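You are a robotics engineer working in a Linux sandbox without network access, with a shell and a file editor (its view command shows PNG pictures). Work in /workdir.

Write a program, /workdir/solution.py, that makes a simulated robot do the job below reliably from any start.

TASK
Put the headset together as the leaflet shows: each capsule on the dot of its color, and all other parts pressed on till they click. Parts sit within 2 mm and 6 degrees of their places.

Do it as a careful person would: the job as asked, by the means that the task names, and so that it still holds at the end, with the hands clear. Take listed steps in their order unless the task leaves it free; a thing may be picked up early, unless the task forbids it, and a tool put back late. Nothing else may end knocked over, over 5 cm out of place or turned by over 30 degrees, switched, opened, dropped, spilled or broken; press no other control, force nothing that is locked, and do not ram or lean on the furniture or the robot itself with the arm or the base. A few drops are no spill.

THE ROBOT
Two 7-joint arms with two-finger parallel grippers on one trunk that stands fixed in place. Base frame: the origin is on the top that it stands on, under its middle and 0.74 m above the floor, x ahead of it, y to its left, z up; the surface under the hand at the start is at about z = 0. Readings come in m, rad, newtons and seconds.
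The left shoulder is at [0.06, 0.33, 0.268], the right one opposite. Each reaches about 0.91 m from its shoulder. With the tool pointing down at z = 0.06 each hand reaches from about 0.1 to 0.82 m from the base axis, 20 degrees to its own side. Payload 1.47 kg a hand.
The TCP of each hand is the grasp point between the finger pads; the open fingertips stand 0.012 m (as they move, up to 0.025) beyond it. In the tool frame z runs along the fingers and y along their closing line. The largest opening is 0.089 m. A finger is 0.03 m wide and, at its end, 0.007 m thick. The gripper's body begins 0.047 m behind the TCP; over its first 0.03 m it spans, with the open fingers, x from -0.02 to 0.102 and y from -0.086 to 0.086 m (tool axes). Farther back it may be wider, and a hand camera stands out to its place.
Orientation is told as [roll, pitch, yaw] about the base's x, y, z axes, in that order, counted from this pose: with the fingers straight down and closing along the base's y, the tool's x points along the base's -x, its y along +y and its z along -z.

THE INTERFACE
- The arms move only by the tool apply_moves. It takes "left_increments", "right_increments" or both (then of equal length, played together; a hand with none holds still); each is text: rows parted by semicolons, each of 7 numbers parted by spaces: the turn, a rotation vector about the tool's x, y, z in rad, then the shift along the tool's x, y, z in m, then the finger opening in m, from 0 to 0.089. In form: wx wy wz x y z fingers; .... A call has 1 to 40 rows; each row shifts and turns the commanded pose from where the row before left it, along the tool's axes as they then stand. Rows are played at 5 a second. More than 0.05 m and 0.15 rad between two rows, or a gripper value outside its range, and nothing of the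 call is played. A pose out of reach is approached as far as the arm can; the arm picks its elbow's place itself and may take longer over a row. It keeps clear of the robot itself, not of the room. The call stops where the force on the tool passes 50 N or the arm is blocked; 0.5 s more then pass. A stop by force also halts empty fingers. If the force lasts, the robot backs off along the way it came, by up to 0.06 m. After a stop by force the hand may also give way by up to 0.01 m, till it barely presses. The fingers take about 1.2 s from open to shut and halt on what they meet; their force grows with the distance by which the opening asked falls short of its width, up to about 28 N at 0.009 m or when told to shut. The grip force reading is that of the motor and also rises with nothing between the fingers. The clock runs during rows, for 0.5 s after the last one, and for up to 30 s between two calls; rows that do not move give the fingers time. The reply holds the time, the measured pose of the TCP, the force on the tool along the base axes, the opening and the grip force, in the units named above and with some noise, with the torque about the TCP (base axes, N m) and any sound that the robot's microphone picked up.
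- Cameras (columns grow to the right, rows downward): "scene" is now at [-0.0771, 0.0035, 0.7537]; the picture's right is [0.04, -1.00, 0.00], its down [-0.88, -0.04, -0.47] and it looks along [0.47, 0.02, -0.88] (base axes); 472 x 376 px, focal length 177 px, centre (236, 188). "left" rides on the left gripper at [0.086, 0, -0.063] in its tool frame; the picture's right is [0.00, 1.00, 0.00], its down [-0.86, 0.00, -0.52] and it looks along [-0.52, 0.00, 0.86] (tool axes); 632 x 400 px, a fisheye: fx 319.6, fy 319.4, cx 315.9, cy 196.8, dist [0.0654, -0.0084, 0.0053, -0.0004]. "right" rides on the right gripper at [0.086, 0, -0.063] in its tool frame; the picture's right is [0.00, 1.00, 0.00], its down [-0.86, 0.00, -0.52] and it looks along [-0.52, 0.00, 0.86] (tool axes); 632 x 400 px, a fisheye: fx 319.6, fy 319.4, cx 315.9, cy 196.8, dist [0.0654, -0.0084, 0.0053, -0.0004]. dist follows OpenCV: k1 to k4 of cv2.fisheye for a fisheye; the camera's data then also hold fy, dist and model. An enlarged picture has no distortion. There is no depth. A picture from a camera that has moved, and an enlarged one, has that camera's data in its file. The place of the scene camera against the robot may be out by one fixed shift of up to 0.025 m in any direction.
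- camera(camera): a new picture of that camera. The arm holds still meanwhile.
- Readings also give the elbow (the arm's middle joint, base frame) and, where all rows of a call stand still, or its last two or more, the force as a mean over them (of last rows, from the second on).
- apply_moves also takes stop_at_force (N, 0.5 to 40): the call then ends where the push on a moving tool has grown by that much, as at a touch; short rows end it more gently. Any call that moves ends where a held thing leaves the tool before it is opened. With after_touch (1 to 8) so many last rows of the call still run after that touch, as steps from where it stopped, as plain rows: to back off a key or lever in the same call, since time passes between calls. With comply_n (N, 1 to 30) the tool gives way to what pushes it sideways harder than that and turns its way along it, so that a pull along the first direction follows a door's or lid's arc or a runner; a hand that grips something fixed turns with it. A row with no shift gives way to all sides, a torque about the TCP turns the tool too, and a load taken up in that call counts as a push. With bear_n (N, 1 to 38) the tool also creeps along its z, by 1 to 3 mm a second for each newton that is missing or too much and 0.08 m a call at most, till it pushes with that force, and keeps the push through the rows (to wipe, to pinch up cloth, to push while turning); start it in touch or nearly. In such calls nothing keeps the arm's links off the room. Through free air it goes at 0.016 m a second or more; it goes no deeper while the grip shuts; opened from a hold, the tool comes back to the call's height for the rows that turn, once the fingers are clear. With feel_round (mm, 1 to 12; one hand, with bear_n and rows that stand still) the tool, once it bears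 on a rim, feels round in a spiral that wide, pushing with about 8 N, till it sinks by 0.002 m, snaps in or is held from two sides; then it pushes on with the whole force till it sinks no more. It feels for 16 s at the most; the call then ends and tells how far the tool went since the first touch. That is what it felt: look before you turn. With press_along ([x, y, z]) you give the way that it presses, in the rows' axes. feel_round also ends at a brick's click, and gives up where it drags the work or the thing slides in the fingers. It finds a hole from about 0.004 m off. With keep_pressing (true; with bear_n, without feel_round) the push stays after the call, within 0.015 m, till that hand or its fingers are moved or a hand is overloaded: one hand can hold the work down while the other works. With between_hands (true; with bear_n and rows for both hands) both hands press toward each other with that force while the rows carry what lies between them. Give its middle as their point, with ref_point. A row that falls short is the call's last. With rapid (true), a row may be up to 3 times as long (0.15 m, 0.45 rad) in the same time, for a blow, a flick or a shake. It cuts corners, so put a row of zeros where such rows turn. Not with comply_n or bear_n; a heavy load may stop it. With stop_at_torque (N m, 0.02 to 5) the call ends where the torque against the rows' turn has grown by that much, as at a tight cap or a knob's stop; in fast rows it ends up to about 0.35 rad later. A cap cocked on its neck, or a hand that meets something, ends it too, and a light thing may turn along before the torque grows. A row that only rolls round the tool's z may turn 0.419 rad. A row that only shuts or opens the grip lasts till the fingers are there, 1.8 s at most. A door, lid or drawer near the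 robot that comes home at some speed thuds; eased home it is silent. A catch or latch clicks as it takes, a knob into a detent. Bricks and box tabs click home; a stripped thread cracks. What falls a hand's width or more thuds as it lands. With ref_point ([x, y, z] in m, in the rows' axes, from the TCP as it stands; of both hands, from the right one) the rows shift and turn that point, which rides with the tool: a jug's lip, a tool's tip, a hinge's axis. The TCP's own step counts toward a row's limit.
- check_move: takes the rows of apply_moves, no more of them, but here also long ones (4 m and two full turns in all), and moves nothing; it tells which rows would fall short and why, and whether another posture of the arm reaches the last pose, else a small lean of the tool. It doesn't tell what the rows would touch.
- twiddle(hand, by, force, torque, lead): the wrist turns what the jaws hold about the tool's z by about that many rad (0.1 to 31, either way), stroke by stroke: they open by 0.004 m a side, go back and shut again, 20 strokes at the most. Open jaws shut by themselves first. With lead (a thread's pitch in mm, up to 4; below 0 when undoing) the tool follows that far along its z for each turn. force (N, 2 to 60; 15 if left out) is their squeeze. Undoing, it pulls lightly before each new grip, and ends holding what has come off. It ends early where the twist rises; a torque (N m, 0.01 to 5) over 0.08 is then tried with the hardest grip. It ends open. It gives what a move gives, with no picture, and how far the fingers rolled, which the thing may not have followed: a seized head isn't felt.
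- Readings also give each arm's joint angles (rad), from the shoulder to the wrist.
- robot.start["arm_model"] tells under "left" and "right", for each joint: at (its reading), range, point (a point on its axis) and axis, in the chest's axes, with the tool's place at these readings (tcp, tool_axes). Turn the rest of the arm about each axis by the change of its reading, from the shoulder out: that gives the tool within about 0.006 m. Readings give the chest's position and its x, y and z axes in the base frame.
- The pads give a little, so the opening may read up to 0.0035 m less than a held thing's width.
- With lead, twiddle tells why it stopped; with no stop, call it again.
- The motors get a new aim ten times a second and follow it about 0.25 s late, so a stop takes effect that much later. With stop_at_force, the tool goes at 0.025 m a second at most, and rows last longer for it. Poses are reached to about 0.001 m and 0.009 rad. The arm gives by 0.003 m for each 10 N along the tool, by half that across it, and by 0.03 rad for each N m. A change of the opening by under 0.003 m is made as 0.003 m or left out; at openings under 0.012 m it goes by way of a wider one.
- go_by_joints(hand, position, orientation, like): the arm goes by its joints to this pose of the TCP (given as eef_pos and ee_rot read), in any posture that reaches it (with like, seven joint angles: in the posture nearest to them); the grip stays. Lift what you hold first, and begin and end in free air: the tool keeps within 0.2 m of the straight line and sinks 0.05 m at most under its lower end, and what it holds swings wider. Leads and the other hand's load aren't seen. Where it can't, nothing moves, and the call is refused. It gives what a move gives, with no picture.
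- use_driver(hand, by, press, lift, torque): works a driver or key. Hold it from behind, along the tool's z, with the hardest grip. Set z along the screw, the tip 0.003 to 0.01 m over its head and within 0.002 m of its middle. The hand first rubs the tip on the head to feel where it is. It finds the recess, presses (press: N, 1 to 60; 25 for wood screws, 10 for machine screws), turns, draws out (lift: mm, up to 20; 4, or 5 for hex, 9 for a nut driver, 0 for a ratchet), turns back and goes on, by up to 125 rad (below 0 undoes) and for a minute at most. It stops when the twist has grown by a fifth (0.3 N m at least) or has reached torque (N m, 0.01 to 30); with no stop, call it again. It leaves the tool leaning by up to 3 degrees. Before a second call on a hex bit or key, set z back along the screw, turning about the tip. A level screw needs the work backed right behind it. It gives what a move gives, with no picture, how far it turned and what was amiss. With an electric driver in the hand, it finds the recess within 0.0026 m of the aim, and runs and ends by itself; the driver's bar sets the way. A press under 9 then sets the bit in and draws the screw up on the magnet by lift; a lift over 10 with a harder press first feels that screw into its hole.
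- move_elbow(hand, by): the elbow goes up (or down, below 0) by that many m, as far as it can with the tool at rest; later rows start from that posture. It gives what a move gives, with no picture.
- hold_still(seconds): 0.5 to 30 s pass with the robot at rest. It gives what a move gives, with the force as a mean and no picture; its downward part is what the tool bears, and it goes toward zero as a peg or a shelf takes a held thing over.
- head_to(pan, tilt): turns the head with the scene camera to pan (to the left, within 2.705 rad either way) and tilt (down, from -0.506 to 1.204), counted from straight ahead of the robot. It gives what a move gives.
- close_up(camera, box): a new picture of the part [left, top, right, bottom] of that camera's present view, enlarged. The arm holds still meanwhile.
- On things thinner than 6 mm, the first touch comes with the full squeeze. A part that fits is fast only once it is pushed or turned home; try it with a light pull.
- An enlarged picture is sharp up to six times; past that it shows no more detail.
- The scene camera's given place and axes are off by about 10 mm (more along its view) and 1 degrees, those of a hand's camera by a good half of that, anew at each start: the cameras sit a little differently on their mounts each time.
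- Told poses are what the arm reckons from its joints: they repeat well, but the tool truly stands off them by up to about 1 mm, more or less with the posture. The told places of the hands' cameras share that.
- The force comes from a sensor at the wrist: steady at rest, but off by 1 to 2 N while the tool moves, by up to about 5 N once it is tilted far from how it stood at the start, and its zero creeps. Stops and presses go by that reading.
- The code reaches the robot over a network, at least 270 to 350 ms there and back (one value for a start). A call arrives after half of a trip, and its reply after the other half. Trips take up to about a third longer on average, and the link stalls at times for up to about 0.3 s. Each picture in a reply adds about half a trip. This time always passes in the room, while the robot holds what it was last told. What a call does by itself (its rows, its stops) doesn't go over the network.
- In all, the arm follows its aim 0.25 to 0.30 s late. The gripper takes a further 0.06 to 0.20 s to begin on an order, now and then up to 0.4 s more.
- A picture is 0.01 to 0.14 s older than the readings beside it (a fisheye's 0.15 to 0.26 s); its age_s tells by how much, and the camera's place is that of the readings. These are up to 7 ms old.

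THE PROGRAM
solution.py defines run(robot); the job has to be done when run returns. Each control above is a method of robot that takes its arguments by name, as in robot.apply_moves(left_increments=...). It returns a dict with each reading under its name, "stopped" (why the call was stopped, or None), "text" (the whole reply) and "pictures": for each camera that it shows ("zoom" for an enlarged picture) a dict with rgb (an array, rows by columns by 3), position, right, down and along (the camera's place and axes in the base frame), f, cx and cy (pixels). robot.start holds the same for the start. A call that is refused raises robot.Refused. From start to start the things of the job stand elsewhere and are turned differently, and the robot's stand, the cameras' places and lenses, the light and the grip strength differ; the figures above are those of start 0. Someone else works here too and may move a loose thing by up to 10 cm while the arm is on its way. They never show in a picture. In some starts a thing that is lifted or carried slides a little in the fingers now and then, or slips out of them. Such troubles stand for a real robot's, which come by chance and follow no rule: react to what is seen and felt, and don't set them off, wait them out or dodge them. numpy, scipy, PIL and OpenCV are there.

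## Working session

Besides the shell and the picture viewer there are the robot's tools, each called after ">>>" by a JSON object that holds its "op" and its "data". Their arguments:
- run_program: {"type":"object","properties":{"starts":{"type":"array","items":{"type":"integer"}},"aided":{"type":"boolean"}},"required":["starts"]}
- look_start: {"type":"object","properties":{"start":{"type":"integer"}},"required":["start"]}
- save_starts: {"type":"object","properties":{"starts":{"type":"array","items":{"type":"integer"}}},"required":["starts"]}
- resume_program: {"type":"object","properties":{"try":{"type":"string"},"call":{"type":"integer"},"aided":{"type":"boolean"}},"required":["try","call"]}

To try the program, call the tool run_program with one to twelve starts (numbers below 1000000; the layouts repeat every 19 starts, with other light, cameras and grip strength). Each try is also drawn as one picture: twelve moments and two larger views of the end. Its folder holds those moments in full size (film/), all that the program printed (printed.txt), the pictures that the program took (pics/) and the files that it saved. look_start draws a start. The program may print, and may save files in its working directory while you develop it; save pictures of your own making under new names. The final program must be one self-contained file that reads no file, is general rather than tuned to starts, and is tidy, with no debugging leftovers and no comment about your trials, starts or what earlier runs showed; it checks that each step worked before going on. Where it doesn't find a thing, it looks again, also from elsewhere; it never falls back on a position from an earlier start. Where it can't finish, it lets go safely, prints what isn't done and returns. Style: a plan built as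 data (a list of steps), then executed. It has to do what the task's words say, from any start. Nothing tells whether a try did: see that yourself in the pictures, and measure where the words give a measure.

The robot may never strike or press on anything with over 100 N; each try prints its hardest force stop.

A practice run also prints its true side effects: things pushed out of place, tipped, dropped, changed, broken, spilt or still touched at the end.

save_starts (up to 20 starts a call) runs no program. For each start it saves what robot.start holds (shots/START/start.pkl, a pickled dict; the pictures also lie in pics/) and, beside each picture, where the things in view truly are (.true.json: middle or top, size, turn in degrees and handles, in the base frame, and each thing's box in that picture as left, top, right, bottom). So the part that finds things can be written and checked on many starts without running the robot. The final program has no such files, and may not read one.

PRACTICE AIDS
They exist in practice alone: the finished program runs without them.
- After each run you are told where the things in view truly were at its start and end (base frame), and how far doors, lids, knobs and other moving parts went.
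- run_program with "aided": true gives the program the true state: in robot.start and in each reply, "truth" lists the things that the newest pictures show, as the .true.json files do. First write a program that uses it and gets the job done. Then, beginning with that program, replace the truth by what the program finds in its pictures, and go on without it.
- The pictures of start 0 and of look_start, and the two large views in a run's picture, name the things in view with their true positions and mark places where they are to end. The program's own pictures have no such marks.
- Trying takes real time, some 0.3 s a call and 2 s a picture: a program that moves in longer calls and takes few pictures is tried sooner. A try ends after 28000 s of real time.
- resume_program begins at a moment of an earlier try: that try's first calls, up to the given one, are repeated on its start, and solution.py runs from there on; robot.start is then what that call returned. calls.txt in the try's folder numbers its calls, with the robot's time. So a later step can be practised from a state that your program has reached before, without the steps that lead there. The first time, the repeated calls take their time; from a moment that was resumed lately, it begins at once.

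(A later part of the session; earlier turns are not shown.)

View /workdir/pics/scenes0.png

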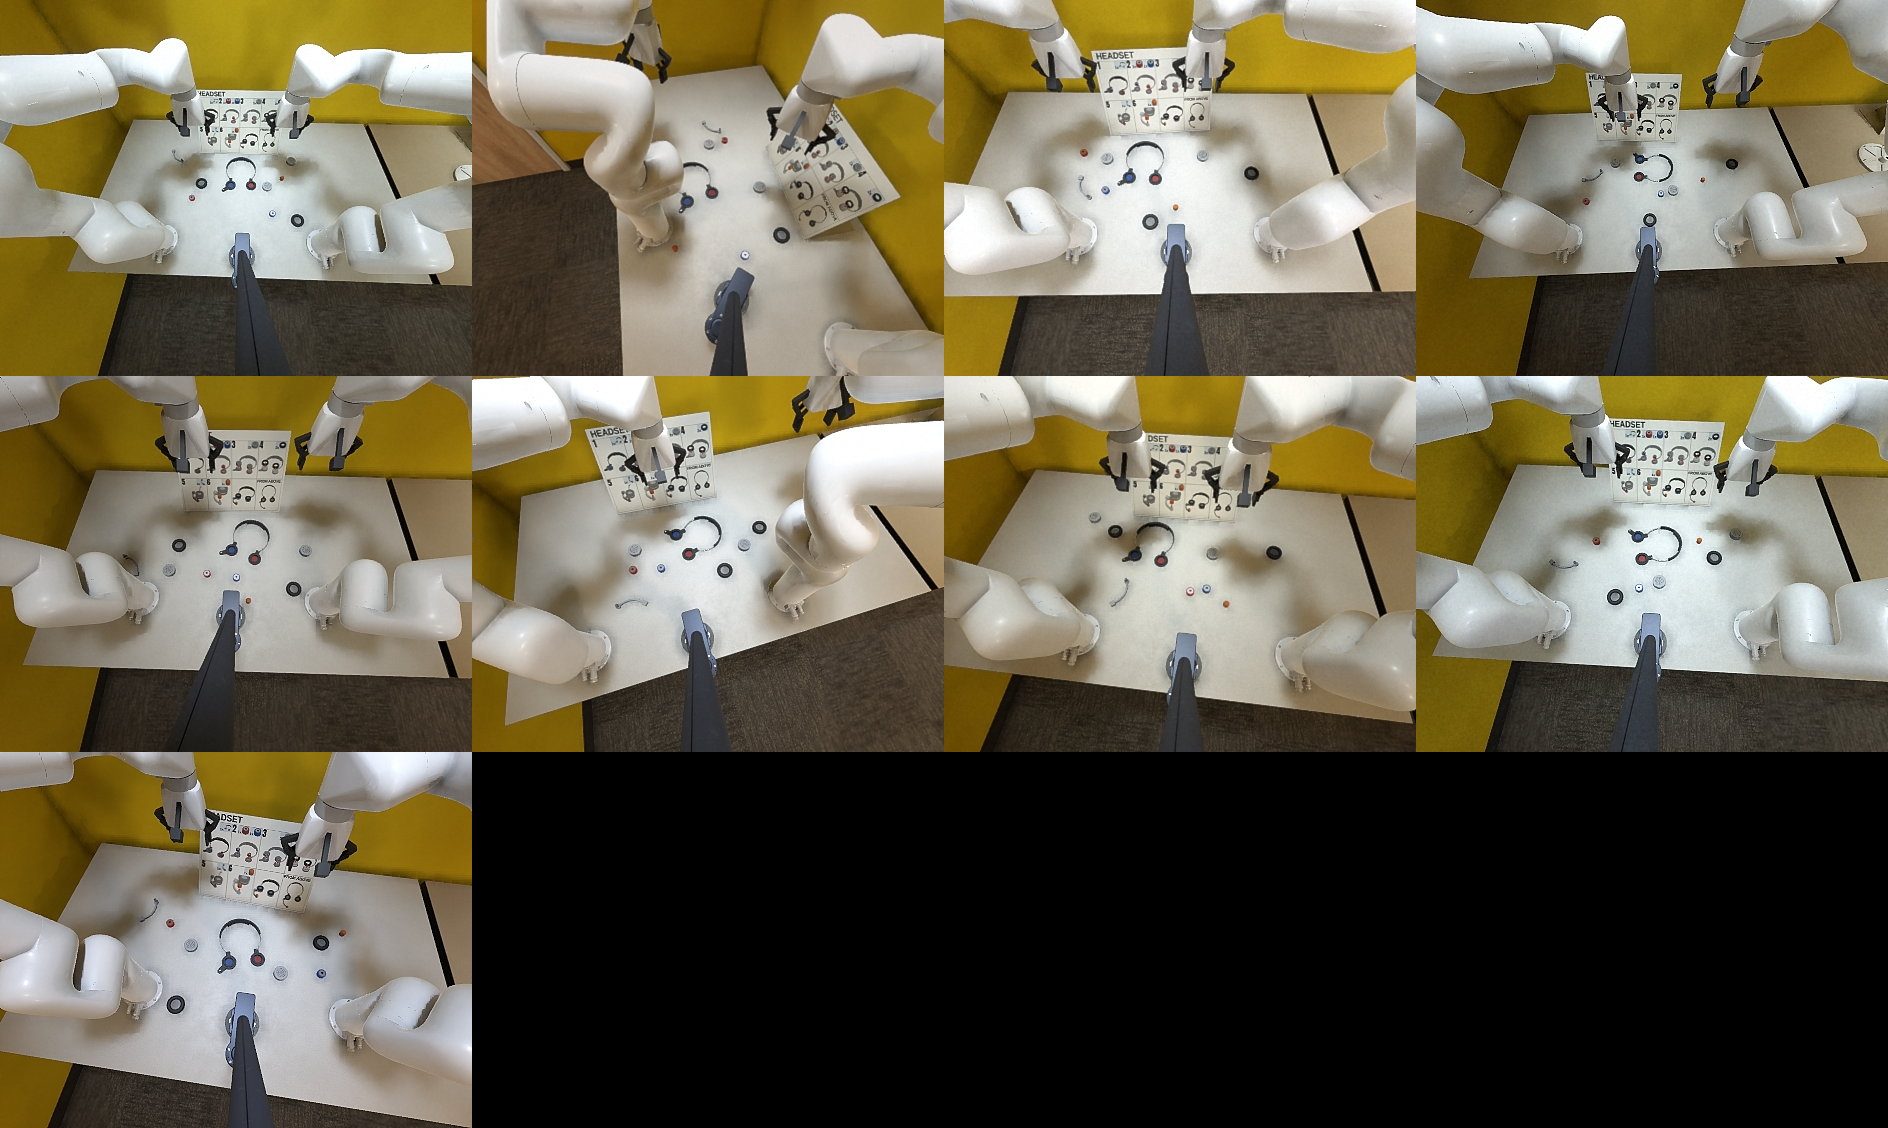

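View /workdir/pics/scenes1.png

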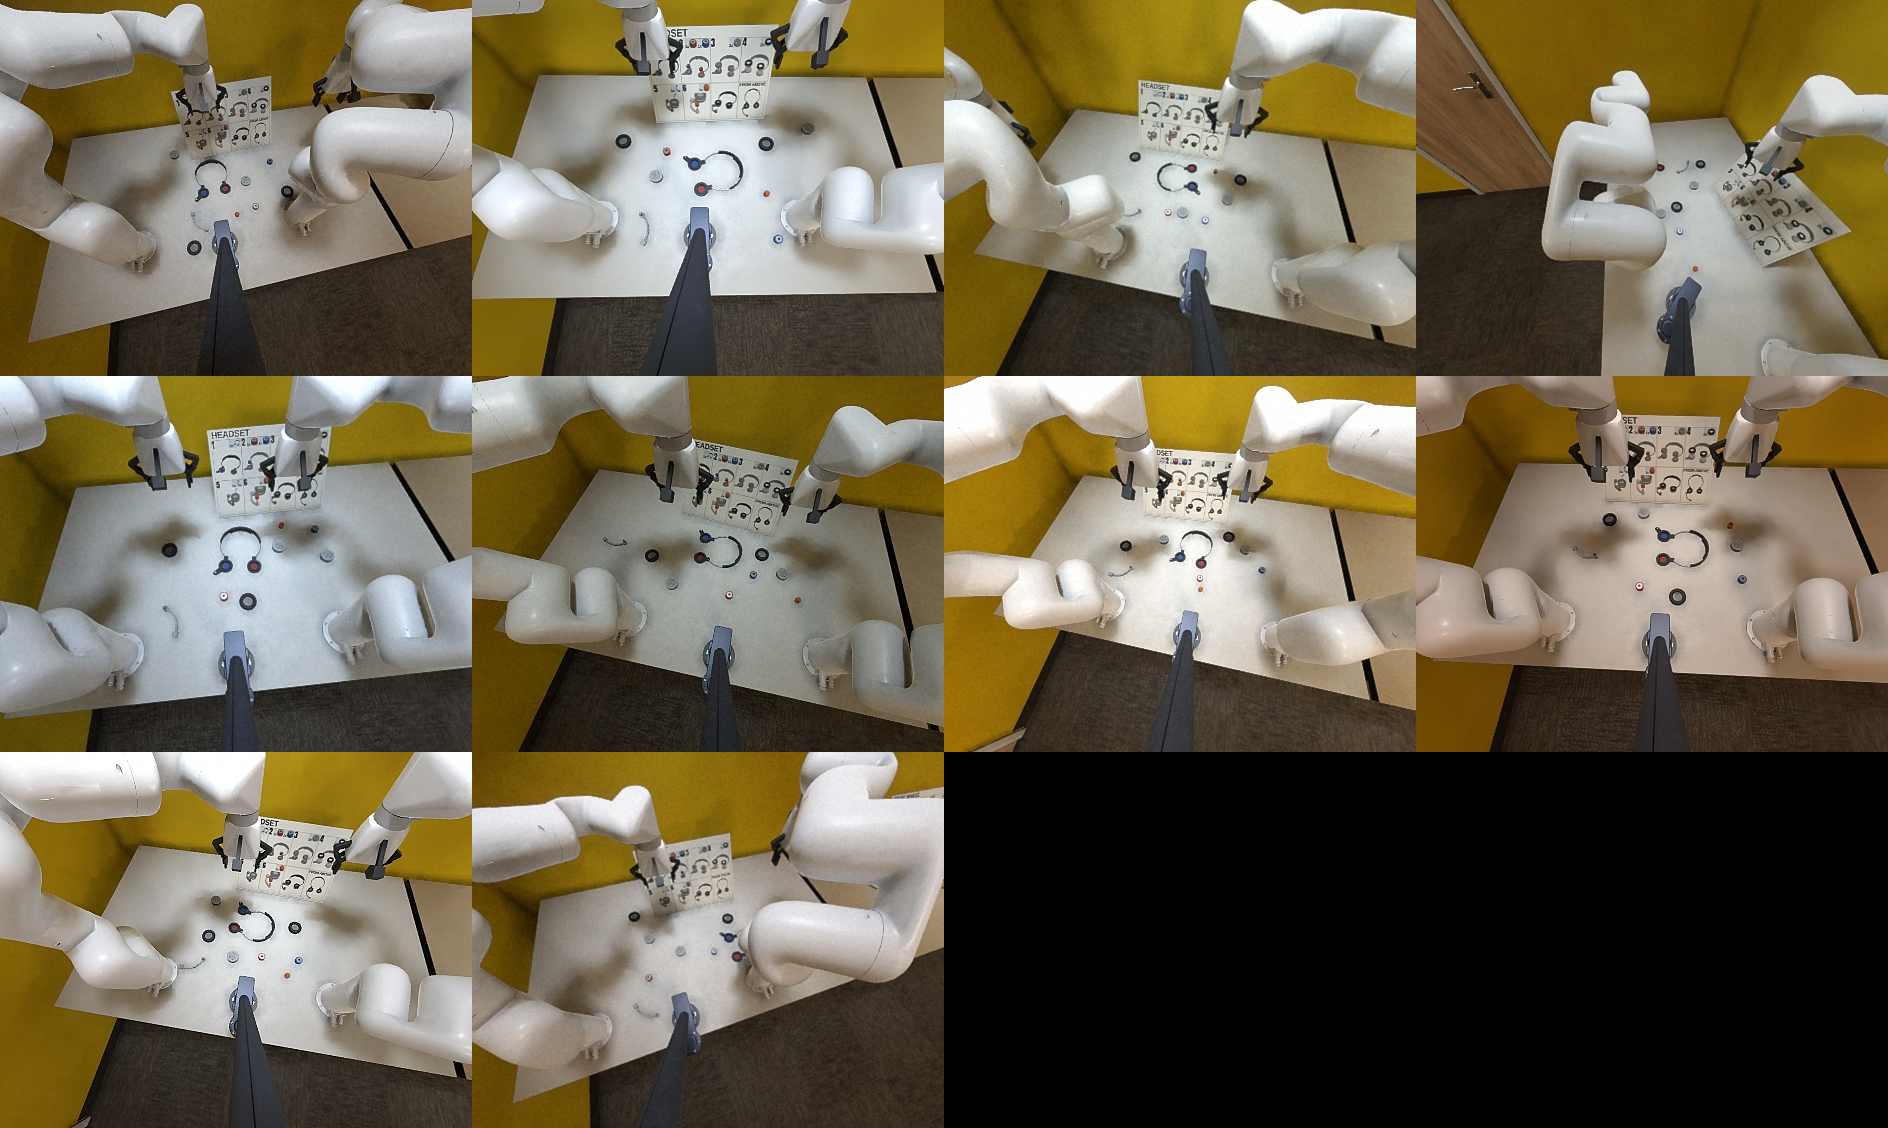

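```bash
cd /workdir; cat > solution.py <<'E'
import numpy as np, math
from scipy.spatial.transform import Rotation as Rot
R0=np.diag([-1.,1,-1])
def Rof(rpy): return Rot.from_euler('xyz',rpy).as_matrix()@R0
class Bot:
    def __init__(s,robot):
        s.r=robot; s.last=robot.start
        s.cmd={h:(np.array(s.last[h+'_eef_pos']),Rof(s.last[h+'_ee_rot'])) for h in('left','right')}
        s.w={'left':0.089,'right':0.089}
    def go(s,h,p,R,w=None,step=0.04,**kw):
        p0,Ra=np.array(s.last[h+'_eef_pos']),Rof(s.last[h+'_ee_rot'])
        if w is not None: s.w[h]=w
        p=np.array(p,float)
        rv=Rot.from_matrix(Ra.T@R).as_rotvec()
        n=max(1,math.ceil(np.linalg.norm(p-p0)/step),math.ceil(np.linalg.norm(rv)/0.14))
        rows=[];Rc=Ra
        for i in range(n):
            d=Rc.T@(p-p0)/n
            rows.append(' '.join('%.5f'%v for v in [*(rv/n),*d,s.w[h]]))
            Rc=Rc@Rot.from_rotvec(rv/n).as_matrix()
        s.last=s.r.apply_moves(**{h+'_increments':';'.join(rows)},**kw)
        print(h,'goal',p.round(4),'got',s.last[h+'_eef_pos'],s.last[h+'_ee_rot'],s.last['stopped'],list(s.last['pictures']))
        return s.last
def proj(pic,P):
    d=np.array(P)-pic['position']
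    x,y,z=d@pic['right'],d@pic['down'],d@pic['along']
    if pic.get('model')=='fisheye':
        r=math.hypot(x,y);t=math.atan2(r,z);k=pic['dist']
        td=t*(1+k[0]*t**2+k[1]*t**4+k[2]*t**6+k[3]*t**8)
        return pic['cx']+pic['f']*td*x/r,pic['cy']+pic['fy']*td*y/r
    return pic['cx']+pic['f']*x/z,pic['cy']+pic['f']*y/z
def run(robot):
    b=Bot(robot)
    T={}
    for t in robot.start['truth']: T.setdefault(t['name'],[]).append(t)
    print(robot.start['truth'])
    b.go('left',[0.35,0.35,0.30],R0)
    r=b.go('right',[0.35,-0.35,0.30],R0)
    print(r['text']); print(r.keys())
    r=robot.close_up(camera='scene',box=[190,85,292,160])
    print(r['text'],{k:(v if k!='rgb' else v.shape) for k,v in r['pictures']['zoom'].items()})
    r=b.go('right',[0.36,0.02,0.22],Rof([0,-0.5,0]))
    pic=robot.camera(camera='right')['pictures']['right']
    for bx in ([100,0,316,140],[316,0,532,140],[100,100,316,240],[316,100,532,240],[100,200,316,340],[316,200,532,340]):
        r=robot.close_up(camera='right',box=bx)
        print(r['text'],{k:(v if k!='rgb' else v.shape) for k,v in r['pictures']['zoom'].items()})
E
```

```text
(no output)
```

>>> {"op": "run_program", "data": {"starts": [0], "aided": true}}

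```text
start 0: the program ran to its end; ended at 12 s after 11 calls; force stops 0; side effects: none; picture: runs/003_start0/film.png
truly, at the start (base frame, m): headset frame middle [0.395, 0.019, 0.009], turned -89.0 degrees; blue speaker capsule middle [0.187, -0.134, 0.009], turned 113.0 degrees; red speaker capsule middle [0.255, 0.237, 0.009], turned 66.0 degrees; speaker grille middle [0.327, -0.118, 0.008], turned 78.0 degrees; ear cushion middle [0.335, 0.202, 0.008], turned -130.0 degrees; speaker grille middle [0.48, -0.251, 0.008], turned -62.0 degrees; ear cushion middle [0.16, -0.242, 0.008], turned -151.0 degrees; microphone boom middle [0.5, 0.349, 0.012], turned -83.0 degrees; foam windscreen middle [0.373, -0.193, 0.012], turned 4.0 degrees; headset leaflet middle [0.622, 0.022, 0.133], turned -90.0 degrees
truly, at the end (base frame, m): headset frame middle [0.395, 0.019, 0.009], turned -89.0 degrees; blue speaker capsule middle [0.187, -0.134, 0.009], turned 113.0 degrees; red speaker capsule middle [0.255, 0.237, 0.009], turned 66.0 degrees; speaker grille middle [0.327, -0.118, 0.008], turned 78.0 degrees; ear cushion middle [0.335, 0.202, 0.008], turned -130.0 degrees; speaker grille middle [0.48, -0.251, 0.008], turned -62.0 degrees; ear cushion middle [0.16, -0.242, 0.008], turned -151.0 degrees; microphone boom middle [0.5, 0.349, 0.012], turned -83.0 degrees; foam windscreen middle [0.373, -0.193, 0.012], turned 4.0 degrees; headset leaflet middle [0.622, 0.022, 0.133], turned -90.0 degrees
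ft_joint angles', 'left_elbow', 'right_eef_pos', 'right_ee_rot', 'right_ft_force', 'right_torque', 'right_width', 'right_gripper_force', 'right_joint angles', 'right_elbow', "right joints allow a turn about the tool's z of", 'chest position', 'chest axes', 'head pan, tilt', 'truth', 'pictures'])
4.63 times; it has an f, cx and cy of its own {'position': array([-0.0771,  0.0034,  0.7537]), 'right': array([ 0.0413, -0.9991,  0.    ]), 'down': array([-0.883 , -0.0365, -0.4679]), 'along': array([ 0.4675,  0.0193, -0.8838]), 'f': 818.5, 'cx': 212.9, 'cy': 491.1, 'age_s': 0.047, 'rgb': (376, 472, 3)}
right goal [0.36 0.02 0.22] got [0.3583, 0.0206, 0.2187] [-0.002, -0.494, 0.007] None []
2.24 times; it has an f, cx and cy of its own {'position': array([0.2525, 0.0196, 0.2345]), 'right': array([-6.8e-03,  1.0e+00,  5.0e-04]), 'down': array([0.5082, 0.0029, 0.8612]), 'along': array([ 0.8612,  0.0061, -0.5082]), 'f': 717.0, 'cx': 631.5, 'cy': 668.2, 'age_s': 0.221, 'rgb': (632, 632, 3)}
2.24 times; it has an f, cx and cy of its own {'position': array([0.2526, 0.0196, 0.2345]), 'right': array([-6.8e-03,  1.0e+00,  5.0e-04]), 'down': array([0.5081, 0.0029, 0.8612]), 'along': array([ 0.8612,  0.006 , -0.5081]), 'f': 716.6, 'cx': -0.5, 'cy': 668.2, 'age_s': 0.238, 'rgb': (632, 632, 3)}
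2.48 times; it has an f, cx and cy of its own {'position': array([0.2526, 0.0196, 0.2345]), 'right': array([-6.8e-03,  1.0e+00,  5.0e-04]), 'down': array([0.5081, 0.0029, 0.8612]), 'along': array([ 0.8612,  0.006 , -0.5081]), 'f': 793.8, 'cx': 631.5, 'cy': 395.8, 'age_s': 0.248, 'rgb': (632, 632, 3)}
2.48 times; it has an f, cx and cy of its own {'position': array([0.2526, 0.0196, 0.2345]), 'right': array([-6.7e-03,  1.0e+00,  4.0e-04]), 'down': array([0.5081, 0.0029, 0.8612]), 'along': array([ 0.8612,  0.006 , -0.5081]), 'f': 793.4, 'cx': -0.5, 'cy': 395.8, 'age_s': 0.235, 'rgb': (632, 632, 3)}
2.39 times; it has an f, cx and cy of its own {'position': array([0.2526, 0.0196, 0.2345]), 'right': array([-6.7e-03,  1.0e+00,  4.0e-04]), 'down': array([0.5081, 0.003 , 0.8612]), 'along': array([ 0.8612,  0.006 , -0.5081]), 'f': 764.7, 'cx': 631.5, 'cy': 102.5, 'age_s': 0.221, 'rgb': (632, 632, 3)}
2.39 times; it has an f, cx and cy of its own {'position': array([0.2526, 0.0196, 0.2345]), 'right': array([-6.7e-03,  1.0e+00,  4.0e-04]), 'down': array([0.5081, 0.0029, 0.8612]), 'along': array([ 0.8612,  0.006 , -0.5082]), 'f': 764.7, 'cx': -0.5, 'cy': 102.5, 'age_s': 0.221, 'rgb': (632, 632, 3)}
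```

```bash
cd /workdir; ls -R runs/003_start0; cat runs/003_start0/printed.txt | cut -c1-1500; cat runs/003_start0/calls.txt | cut -c1-200
```

```text
runs/003_start0:
calls.txt
film
film.png
pics
printed.txt
solution.py

runs/003_start0/film:
00_0s.png
01_0s.png
02_5s.png
03_5s.png
04_5s.png
05_5s.png
06_10s.png
07_10s.png
08_10s.png
09_10s.png
10_12s.png
11_12s.png

runs/003_start0/pics:
000_left.json
000_left.png
000_right.json
000_right.png
000_scene.json
000_scene.png
003_zoom.json
003_zoom.png
006_right.json
006_right.png
007_zoom.json
007_zoom.png
008_zoom.json
008_zoom.png
009_zoom.json
009_zoom.png
011_zoom.json
011_zoom.png
012_zoom.json
012_zoom.png
013_zoom.json
013_zoom.png
[{'name': 'headset frame', 'centre': [0.395, 0.019, 0.009], 'size': [0.168, 0.2, 0.018], 'yaw': -89.0, 'tilt': 0, 'foot_top_z': [0.0, 0.018]}, {'name': 'blue speaker capsule', 'centre': [0.187, -0.134, 0.009], 'size': [0.028, 0.028, 0.017], 'yaw': 113.0, 'tilt': 0, 'foot_top_z': [0.0, 0.017]}, {'name': 'red speaker capsule', 'centre': [0.255, 0.237, 0.009], 'size': [0.028, 0.028, 0.017], 'yaw': 66.0, 'tilt': 0, 'foot_top_z': [0.0, 0.017]}, {'name': 'speaker grille', 'centre': [0.327, -0.118, 0.008], 'size': [0.047, 0.047, 0.017], 'yaw': 78.0, 'tilt': 0, 'foot_top_z': [0.0, 0.017]}, {'name': 'ear cushion', 'centre': [0.335, 0.202, 0.008], 'size': [0.057, 0.057, 0.017], 'yaw': -130.0, 'tilt': 0, 'foot_top_z': [0.0, 0.017]}, {'name': 'speaker grille', 'centre': [0.48, -0.251, 0.008], 'size': [0.047, 0.047, 0.017], 'yaw': -62.0, 'tilt': 0, 'foot_top_z': [0.0, 0.017]}, {'name': 'ear cushion', 'centre': [0.16, -0.242, 0.008], 'size': [0.057, 0.057, 0.017], 'yaw': -151.0, 'tilt': 0, 'foot_top_z': [0.0, 0.017]}, {'name': 'microphone boom', 'centre': [0.5, 0.349, 0.012], 'size': [0.068, 0.09, 0.024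], 'yaw': -83.0, 'tilt': 0, 'foot_top_z': [0.0, 0.024]}, {'name': 'foam windscreen', 'centre': [0.373, -0.193, 0.012], 'size': [0.02, 0.02, 0.023], 'yaw': 4.0, 'tilt': 0, 'foot_top_z': [0.0, 0.023]}, {'name': 'headset leaflet', 'centre': [0.622, 0.022, 0.133], 'size': [0.42, 0.193, 0.265], 'yaw': -90.0, 'tilt': 0, 'foot_top_z': [0.0, 0.265]}]
left goal [0.35 0.35 0.3 ] got [0.351, 0.3497, 0.2999] [0.0, 0.0, 0.0] None []
right goal [ 0.35 -0.35  0.3 ] got [0.3496, -0.3502, 0.3001] [0.003, -0.004, -0.002] None []
clock: 4.7
left_eef_pos: [0.351, 0.3497, 0.2999]
left_ee_rot: [0.0, 0.0, 0.0]
left_ft_force: [0.2, 0.1, 0.0]
left_torque: [-0.02, 0.01, 0.0]
left_width: 0.0889
left_gripper_force: 0.0
left_joint angles: [0.497, -0.724, -0.407, 2.395, -0.267, 1.433, -2.92]
left_elbow: [-0.0689, 0.4239, 0.5199]
right_eef_pos: [0.3496, -0.3502, 0.3001]
right_ee_rot: [0.003, -0.004, -0.002]
right_ft_force: [0.0, 0.0, 0.0]
right_torque: [-0.01, 0.01, 0.0]
right_width: 0.0889
right_gripper_force: 0.1
right_joint angles: [1.019, -0.97, -0.695, 2.365, -0.557, 1.609, -2.587]
right_elbow: [-0.0261, -0.534, 0.467]
right joints allow a turn about the tool's z of: [6.283, -1.396]
chest position: [-0.0001, -0.0, 0.268]
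chest axes: [[1.0, -0.0001, 0.0], [0.0001, 1.0, 0.0], [0.0, 0.0, 1.0]]
head pan, tilt: [0.042, 1.084]
dict_keys(['stopped', 'text', 'clock', 'left_eef_pos', 'left_ee_rot', 'left_ft_force', 'left_torque', 'left_width', 'left_gripper_force', 'left_joint angles', 'left_elbow', 'right_eef_pos', 'right_ee_rot', 'right_ft_force', 'right_torque', 'right_width', 'right_gripper_force', 'right_joint angles', 'right_elbow', "right joints allow a turn about the tool's z of", 'chest position', 'chest axes', 'head pan, tilt', 'truth', 'pictures'])
4.63 times; it has an f, cx and cy of its own {'position': array([-0.0771,  0.0034,  0.7537]), 'right': array([ 0.0413, -0.9991,  0.    ]), 'down': array([-0.883 , -0.0365, -0.4679]), 'along': array([ 0.4675,  0.0193, -0.8838]), 'f': 818.5, 'cx': 212.9, 'cy': 491.1, 'age_s': 0.047, 'rgb': (376, 472, 3)}
right goal [0.36 0.02 0.22] got [0.3583, 0.0206, 0.2187] [-0.002, -0.494, 0.007] None []
2.24 times; it has an f, cx and cy of its own {'position': array([0.2525, 0.0196, 0.2345]), 'right': array([-6.8e-03,  1.0e+00,  5.0e-04]), 'down': array([0.5082, 0.0029, 0.8612]), 'along': array([ 0.8612,  0.0061, -0.5082]), 'f': 717.0, 'cx': 631.5, 'cy': 668.2, 'age_s': 0.221, 'rgb': (632, 632, 3)}
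2.24 times; it has an f, cx and cy of its own {'position': array([0.2526, 0.0196, 0.2345]), 'right': array([-6.8e-03,  1.0e+00,  5.0e-04]), 'down': array([0.5081, 0.0029, 0.8612]), 'along': array([ 0.8612,  0.006 , -0.5081]), 'f': 716.6, 'cx': -0.5, 'cy': 668.2, 'age_s': 0.238, 'rgb': (632, 632, 3)}
2.48 times; it has an f, cx and cy of its own {'position': array([0.2526, 0.0196, 0.2345]), 'right': array([-6.8e-03,  1.0e+00,  5.0e-04]), 'down': array([0.5081, 0.0029, 0.8612]), 'along': array([ 0.8612,  0.006 , -0.5081]), 'f': 793.8, 'cx': 631.5, 'cy': 395.8, 'age_s': 0.248, 'rgb': (632, 632, 3)}
2.48 times; it has an f, cx and cy of its own {'position': array([0.2526, 0.0196, 0.2345]), 'right': array([-6.7e-03,  1.0e+00,  4.0e-04]), 'down': array([0.5081, 0.0029, 0.8612]), 'along': array([ 0.8612,  0.006 , -0.5081]), 'f': 793.4, 'cx': -0.5, 'cy': 395.8, 'age_s': 0.235, 'rgb': (632, 632, 3)}
2.39 times; it has an f, cx and cy of its own {'position': array([0.2526, 0.0196, 0.2345]), 'right': array([-6.7e-03,  1.0e+00,  4.0e-04]), 'down': array([0.5081, 0.003 , 0.8612]), 'along': array([ 0.8612,  0.006 , -0.5081]), 'f': 764.7, 'cx': 631.5, 'cy': 102.5, 'age_s': 0.221, 'rgb': (632, 632, 3)}
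2.39 times; it has an f, cx and cy of its own {'position': array([0.2526, 0.0196, 0.2345]), 'right': array([-6.7e-03,  1.0e+00,  4.0e-04]), 'down': array([0.5081, 0.0029, 0.8612]), 'along': array([ 0.8612,  0.006 , -0.5082]), 'f': 764.7, 'cx': -0.5, 'cy': 102.5, 'age_s': 0.221, 'rgb': (632, 632, 3)}
1 2.6 s apply_moves
2 4.7 s apply_moves
3 5.0 s close_up
4 8.3 s apply_moves
5 8.6 s camera
6 9.2 s close_up
7 9.7 s close_up
8 10.2 s close_up
9 10.8 s close_up
10 11.3 s close_up
11 11.8 s close_up
```

View /workdir/runs/003_start0/pics/003_zoom.png

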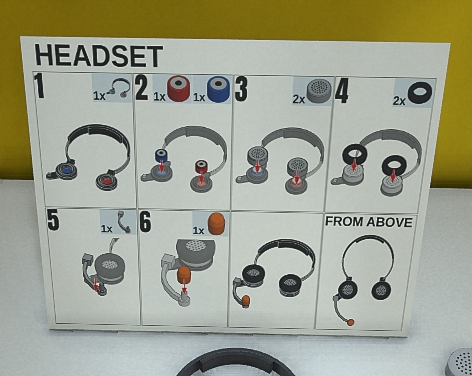

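```bash
cd /workdir; cat > mont.py <<'E'
import sys
from PIL import Image, ImageDraw
out=sys.argv[1]; cols=int(sys.argv[2]); fs=sys.argv[3:]
rot=False; sc=1.0
if fs[0]=='-r': rot=True; fs=fs[1:]
if fs[0].startswith('-s'): sc=float(fs[0][2:]); fs=fs[1:]
ims=[Image.open(f).convert('RGB') for f in fs]
if rot: ims=[i.rotate(180) for i in ims]
if sc!=1: ims=[i.resize((int(i.width*sc),int(i.height*sc)),Image.LANCZOS) for i in ims]
w=max(i.width for i in ims);h=max(i.height for i in ims)
W=Image.new('RGB',(w*cols,h*((len(ims)+cols-1)//cols)))
for k,i in enumerate(ims):
    ImageDraw.Draw(i).text((3,3),fs[k].split('/')[-1],fill=(255,0,255))
    W.paste(i,((k%cols)*w,(k//cols)*h))
W.save(out)
E
cd runs/003_start0/pics; python3 ../../../mont.py /workdir/pics/m.png 2 -r 013_zoom.png 012_zoom.png 011_zoom.png 009_zoom.png
```

```text
(no output)
```

View /workdir/pics/m.png

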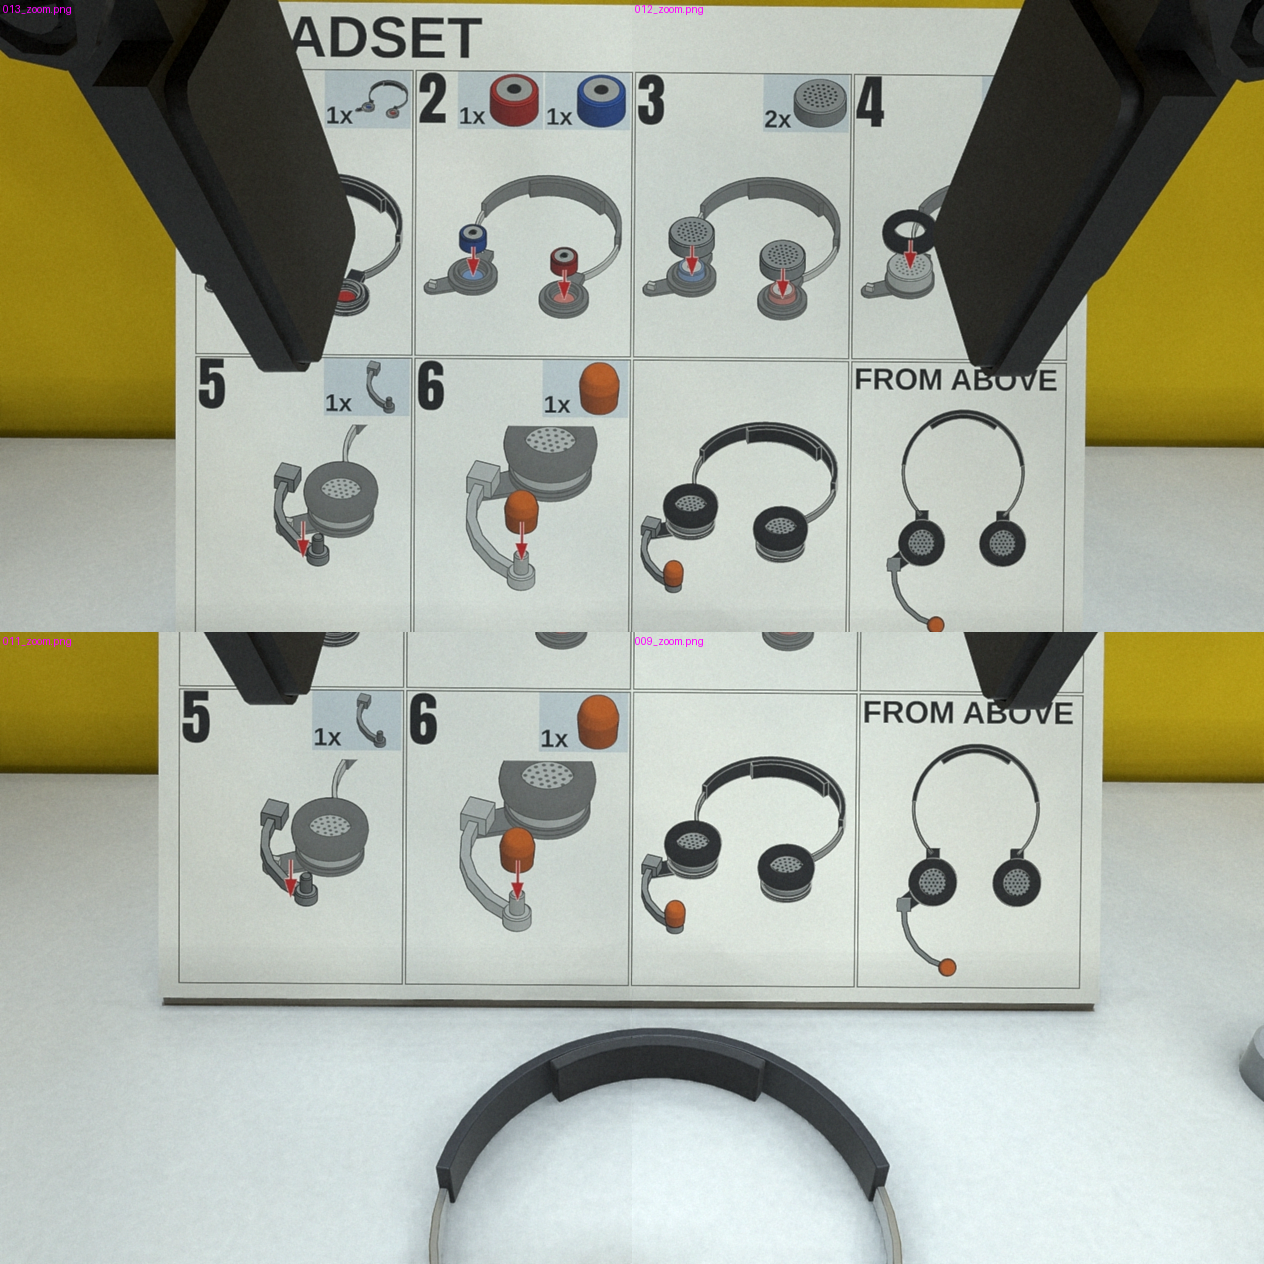

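```bash
cd /workdir; cat > xlib.py <<'E'
import numpy as np, math
from scipy.spatial.transform import Rotation as Rot
R0=np.diag([-1.,1,-1])
CAM=np.array([0.086,0,-0.063]); CAX=np.array([-0.5167,0,0.8562])
def Rof(rpy): return Rot.from_euler('xyz',rpy).as_matrix()@R0
class Bot:
    def __init__(s,robot):
        s.r=robot; s.last=robot.start
        s.w={'left':0.089,'right':0.089}
    def pose(s,h): return np.array(s.last[h+'_eef_pos']),Rof(s.last[h+'_ee_rot'])
    def go(s,h,p,R,w=None,step=0.04,hold=0,**kw):
        p0,Ra=s.pose(h)
        if w is not None: s.w[h]=w
        p=np.array(p,float)
        rv=Rot.from_matrix(Ra.T@R).as_rotvec()
        n=max(1,math.ceil(np.linalg.norm(p-p0)/step),math.ceil(np.linalg.norm(rv)/0.14))
        rows=[];Rc=Ra
        for i in range(n):
            d=Rc.T@(p-p0)/n
            rows.append(' '.join('%.5f'%v for v in [*(rv/n),*d,s.w[h]]))
            Rc=Rc@Rot.from_rotvec(rv/n).as_matrix()
        rows+=['0 0 0 0 0 0 %.4f'%s.w[h]]*hold
        s.last=s.r.apply_moves(**{h+'_increments':';'.join(rows)},**kw)
        print(h,'goal',p.round(4),'got',s.last[h+'_eef_pos'],s.last[h+'_ee_rot'],s.last['stopped'],s.last[h+'_ft_force'],s.last[h+'_width'],s.last.get(h+" joints allow a turn about the tool's z of"))
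        return s.last
    def campic(s,h):
        p,R=s.pose(h)
        return dict(position=p+R@CAM,right=R@[0,1,0],down=R@[-CAX[2],0,CAX[0]],along=R@CAX,f=319.6,fy=319.4,cx=315.9,cy=196.8,dist=[0.0654,-0.0084,0.0053,-0.0004],model='fisheye')
    def zoom(s,h,P,rad):
        pic=s.campic(h)
        u,v=proj(pic,P); r=rad/np.linalg.norm(np.array(P)-pic['position'])*320
        box=[int(max(0,u-r)),int(max(0,v-r)),int(min(632,u+r)),int(min(400,v+r))]
        r=s.r.close_up(camera=h,box=box)
        print('zoom',box,r['text'],r['pictures']['zoom']['rgb'].shape)
        return r['pictures']['zoom']
    def view(s,h,P,dist,rpy,rad):
        R=Rof(rpy)
        s.go(h,np.array(P)-R@(CAM+CAX*dist),R,hold=2)
        return s.zoom(h,P,rad)
def proj(pic,P):
    d=np.array(P)-pic['position']
    x,y,z=d@pic['right'],d@pic['down'],d@pic['along']
    if pic.get('model')=='fisheye':
        r=math.hypot(x,y)+1e-12;t=math.atan2(r,z);k=pic['dist']
        td=t*(1+k[0]*t**2+k[1]*t**4+k[2]*t**6+k[3]*t**8)
        return pic['cx']+pic['f']*td*x/r,pic['cy']+pic['fy']*td*y/r
    return pic['cx']+pic['f']*x/z,pic['cy']+pic['f']*y/z
E
cat xlib.py > solution.py; cat >> solution.py <<'E'
def run(robot):
    b=Bot(robot)
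    b.go('right',[0.35,-0.35,0.30],R0)
    h='left'
    # frame overall
    b.view(h,[0.395,0.019,0.005],0.30,[0,0.543,0],0.12)
    for P,rad in (([0.325,0.075,0.005],0.045),):
        b.view(h,P,0.20,[0,0.543,0],rad)
        b.zoom(h,[0.335,-0.035,0.005],0.035)
        b.view(h,P,0.19,[0,0,0],rad)
        b.view(h,P,0.21,[0,-0.55,0],rad)
        b.view(h,P,0.21,[0,-0.55,-1.2],rad)
    b.go(h,[0.35,0.2,0.15],R0)
    for P,rad in (([0.255,0.237,0.009],0.025),([0.335,0.202,0.008],0.04),([0.5,0.349,0.012],0.06)):
        b.view(h,P,0.20,[0,0.543,0],rad)
        b.view(h,P,0.19,[0,0,0],rad)
        b.view(h,P,0.21,[0,-0.55,0 if P[0]>0.4 else -1.0],rad)
        b.go(h,[0.35,0.2,0.15],R0)
    P=[0.5,0.349,0.012]
    b.view(h,P,0.21,[0,-0.55,1.2],0.06)
    b.view(h,P,0.21,[0,-0.55,-0.7],0.06)
    b.go(h,[0.35,0.35,0.3],R0)
    h='right'
    for P,rad in (([0.327,-0.118,0.008],0.035),([0.373,-0.193,0.012],0.025)):
        b.view(h,P,0.20,[0,0.543,0],rad)
        b.view(h,P,0.19,[0,0,0],rad)
        b.view(h,P,0.21,[0,-0.55,0.5],rad)
        b.go(h,[0.35,-0.2,0.15],R0)
    b.go('right',[0.42,0.02,0.16],Rof([0,-0.5,0]))
    for bx in ([170,90,270,190],[380,90,480,190],[300,90,400,190],[380,190,480,290]):
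        robot.close_up(camera='right',box=bx)
    robot.camera(camera='right')
E
```

```text
(no output)
```

>>> {"op": "run_program", "data": {"starts": [0], "aided": true}}

```text
start 0: the program ran to its end; ended at 94 s after 59 calls; force stops 0; side effects: none; picture: runs/004_start0/film.png
truly, at the start (base frame, m): headset frame middle [0.395, 0.019, 0.009], turned -89.0 degrees; blue speaker capsule middle [0.187, -0.134, 0.009], turned 113.0 degrees; red speaker capsule middle [0.255, 0.237, 0.009], turned 66.0 degrees; speaker grille middle [0.327, -0.118, 0.008], turned 78.0 degrees; ear cushion middle [0.335, 0.202, 0.008], turned -130.0 degrees; speaker grille middle [0.48, -0.251, 0.008], turned -62.0 degrees; ear cushion middle [0.16, -0.242, 0.008], turned -151.0 degrees; microphone boom middle [0.5, 0.349, 0.012], turned -83.0 degrees; foam windscreen middle [0.373, -0.193, 0.012], turned 4.0 degrees; headset leaflet middle [0.622, 0.022, 0.133], turned -90.0 degrees
truly, at the end (base frame, m): headset frame middle [0.395, 0.019, 0.009], turned -89.0 degrees; blue speaker capsule middle [0.187, -0.134, 0.009], turned 113.0 degrees; red speaker capsule middle [0.255, 0.237, 0.009], turned 66.0 degrees; speaker grille middle [0.327, -0.118, 0.008], turned 78.0 degrees; ear cushion middle [0.335, 0.202, 0.008], turned -130.0 degrees; speaker grille middle [0.48, -0.251, 0.008], turned -62.0 degrees; ear cushion middle [0.16, -0.242, 0.008], turned -151.0 degrees; microphone boom middle [0.5, 0.349, 0.012], turned -83.0 degrees; foam windscreen middle [0.373, -0.193, 0.012], turned 4.0 degrees; headset leaflet middle [0.622, 0.022, 0.133], turned -90.0 degrees
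4, 0.1, 0.0] 0.0889 [2.793, -5.061]
zoom [224, 104, 407, 287] 3.30 times; it has an f, cx and cy of its own (632, 632, 3)
left goal [0.35 0.2  0.15] got [0.3501, 0.2002, 0.1495] [-0.038, 0.016, -0.002] None [0.5, 0.2, 0.2] 0.0889 [1.222, -5.76]
left goal [0.4709 0.2742 0.0998] got [0.4711, 0.2762, 0.1048] [0.003, -0.59, 1.194] None [0.4, 0.1, -0.3] 0.0889 [4.538, -2.443]
zoom [223, 89, 407, 273] 3.25 times; it has an f, cx and cy of its own (632, 632, 3)
left goal [0.4386 0.4007 0.0998] got [0.4376, 0.4008, 0.1] [-0.002, -0.553, -0.695] None [0.2, -0.2, 0.4] 0.0889 [0.524, -5.411]
zoom [225, 105, 407, 287] 3.32 times; it has an f, cx and cy of its own (632, 632, 3)
left goal [0.35 0.35 0.3 ] got [0.3497, 0.349, 0.2995] [0.002, -0.005, 0.002] None [0.3, 0.1, 0.2] 0.0889 [2.793, -4.014]
right goal [ 0.3681 -0.118   0.1096] got [0.368, -0.1183, 0.1091] [-0.002, 0.543, 0.0] None [0.1, -0.4, -0.1] 0.0889 [6.283, 0.0]
zoom [260, 140, 372, 253] 5.50 times; it has an f, cx and cy of its own (632, 632, 3)
right goal [ 0.3148 -0.118   0.1077] got [0.3154, -0.1178, 0.108] [0.003, 0.003, -0.005] None [0.2, -0.3, -0.1] 0.0889 [5.585, -1.396]
zoom [256, 137, 374, 255] 5.26 times; it has an f, cx and cy of its own (632, 632, 3)
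right goal [ 0.2566 -0.1565  0.0958] got [0.2693, -0.1477, 0.0986] [0.026, -0.435, 0.387] None [0.0, -0.4, -0.2] 0.0889 [0.175, -1.222]
zoom [265, 144, 375, 255] 5.60 times; it has an f, cx and cy of its own (632, 632, 3)
right goal [ 0.35 -0.2   0.15] got [0.3497, -0.201, 0.15] [-0.003, 0.0, -0.002] None [-0.1, -0.8, -0.3] 0.0889 [6.283, -1.222]
right goal [ 0.4141 -0.193   0.1136] got [0.4139, -0.193, 0.1132] [-0.002, 0.545, -0.002] None [0.0, -0.5, -0.5] 0.0889 [6.283, 0.0]
zoom [276, 157, 356, 237] 7.38 times; it has an f, cx and cy of its own (632, 632, 3)
right goal [ 0.3608 -0.193   0.1117] got [0.3607, -0.1924, 0.1122] [0.002, -0.004, 0.0] None [-0.1, -0.4, -0.3] 0.0889 [5.934, -1.047]
zoom [272, 153, 356, 237] 7.38 times; it has an f, cx and cy of its own (632, 632, 3)
right goal [ 0.3026 -0.2315  0.0998] got [0.3124, -0.2253, 0.1017] [0.023, -0.456, 0.403] None [0.0, -0.7, 0.1] 0.0889 [5.411, -0.524]
zoom [282, 161, 360, 239] 7.38 times; it has an f, cx and cy of its own (632, 632, 3)
right goal [ 0.35 -0.2   0.15] got [0.3504, -0.1992, 0.1501] [0.0, -0.003, 0.004] None [-0.1, -0.4, -0.2] 0.0889 [6.283, -1.396]
right goal [0.42 0.02 0.16] got [0.4199, 0.0194, 0.1602] [-0.002, -0.498, -0.003] None [0.0, -0.7, -0.1] 0.0889 [4.538, -1.571]
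```

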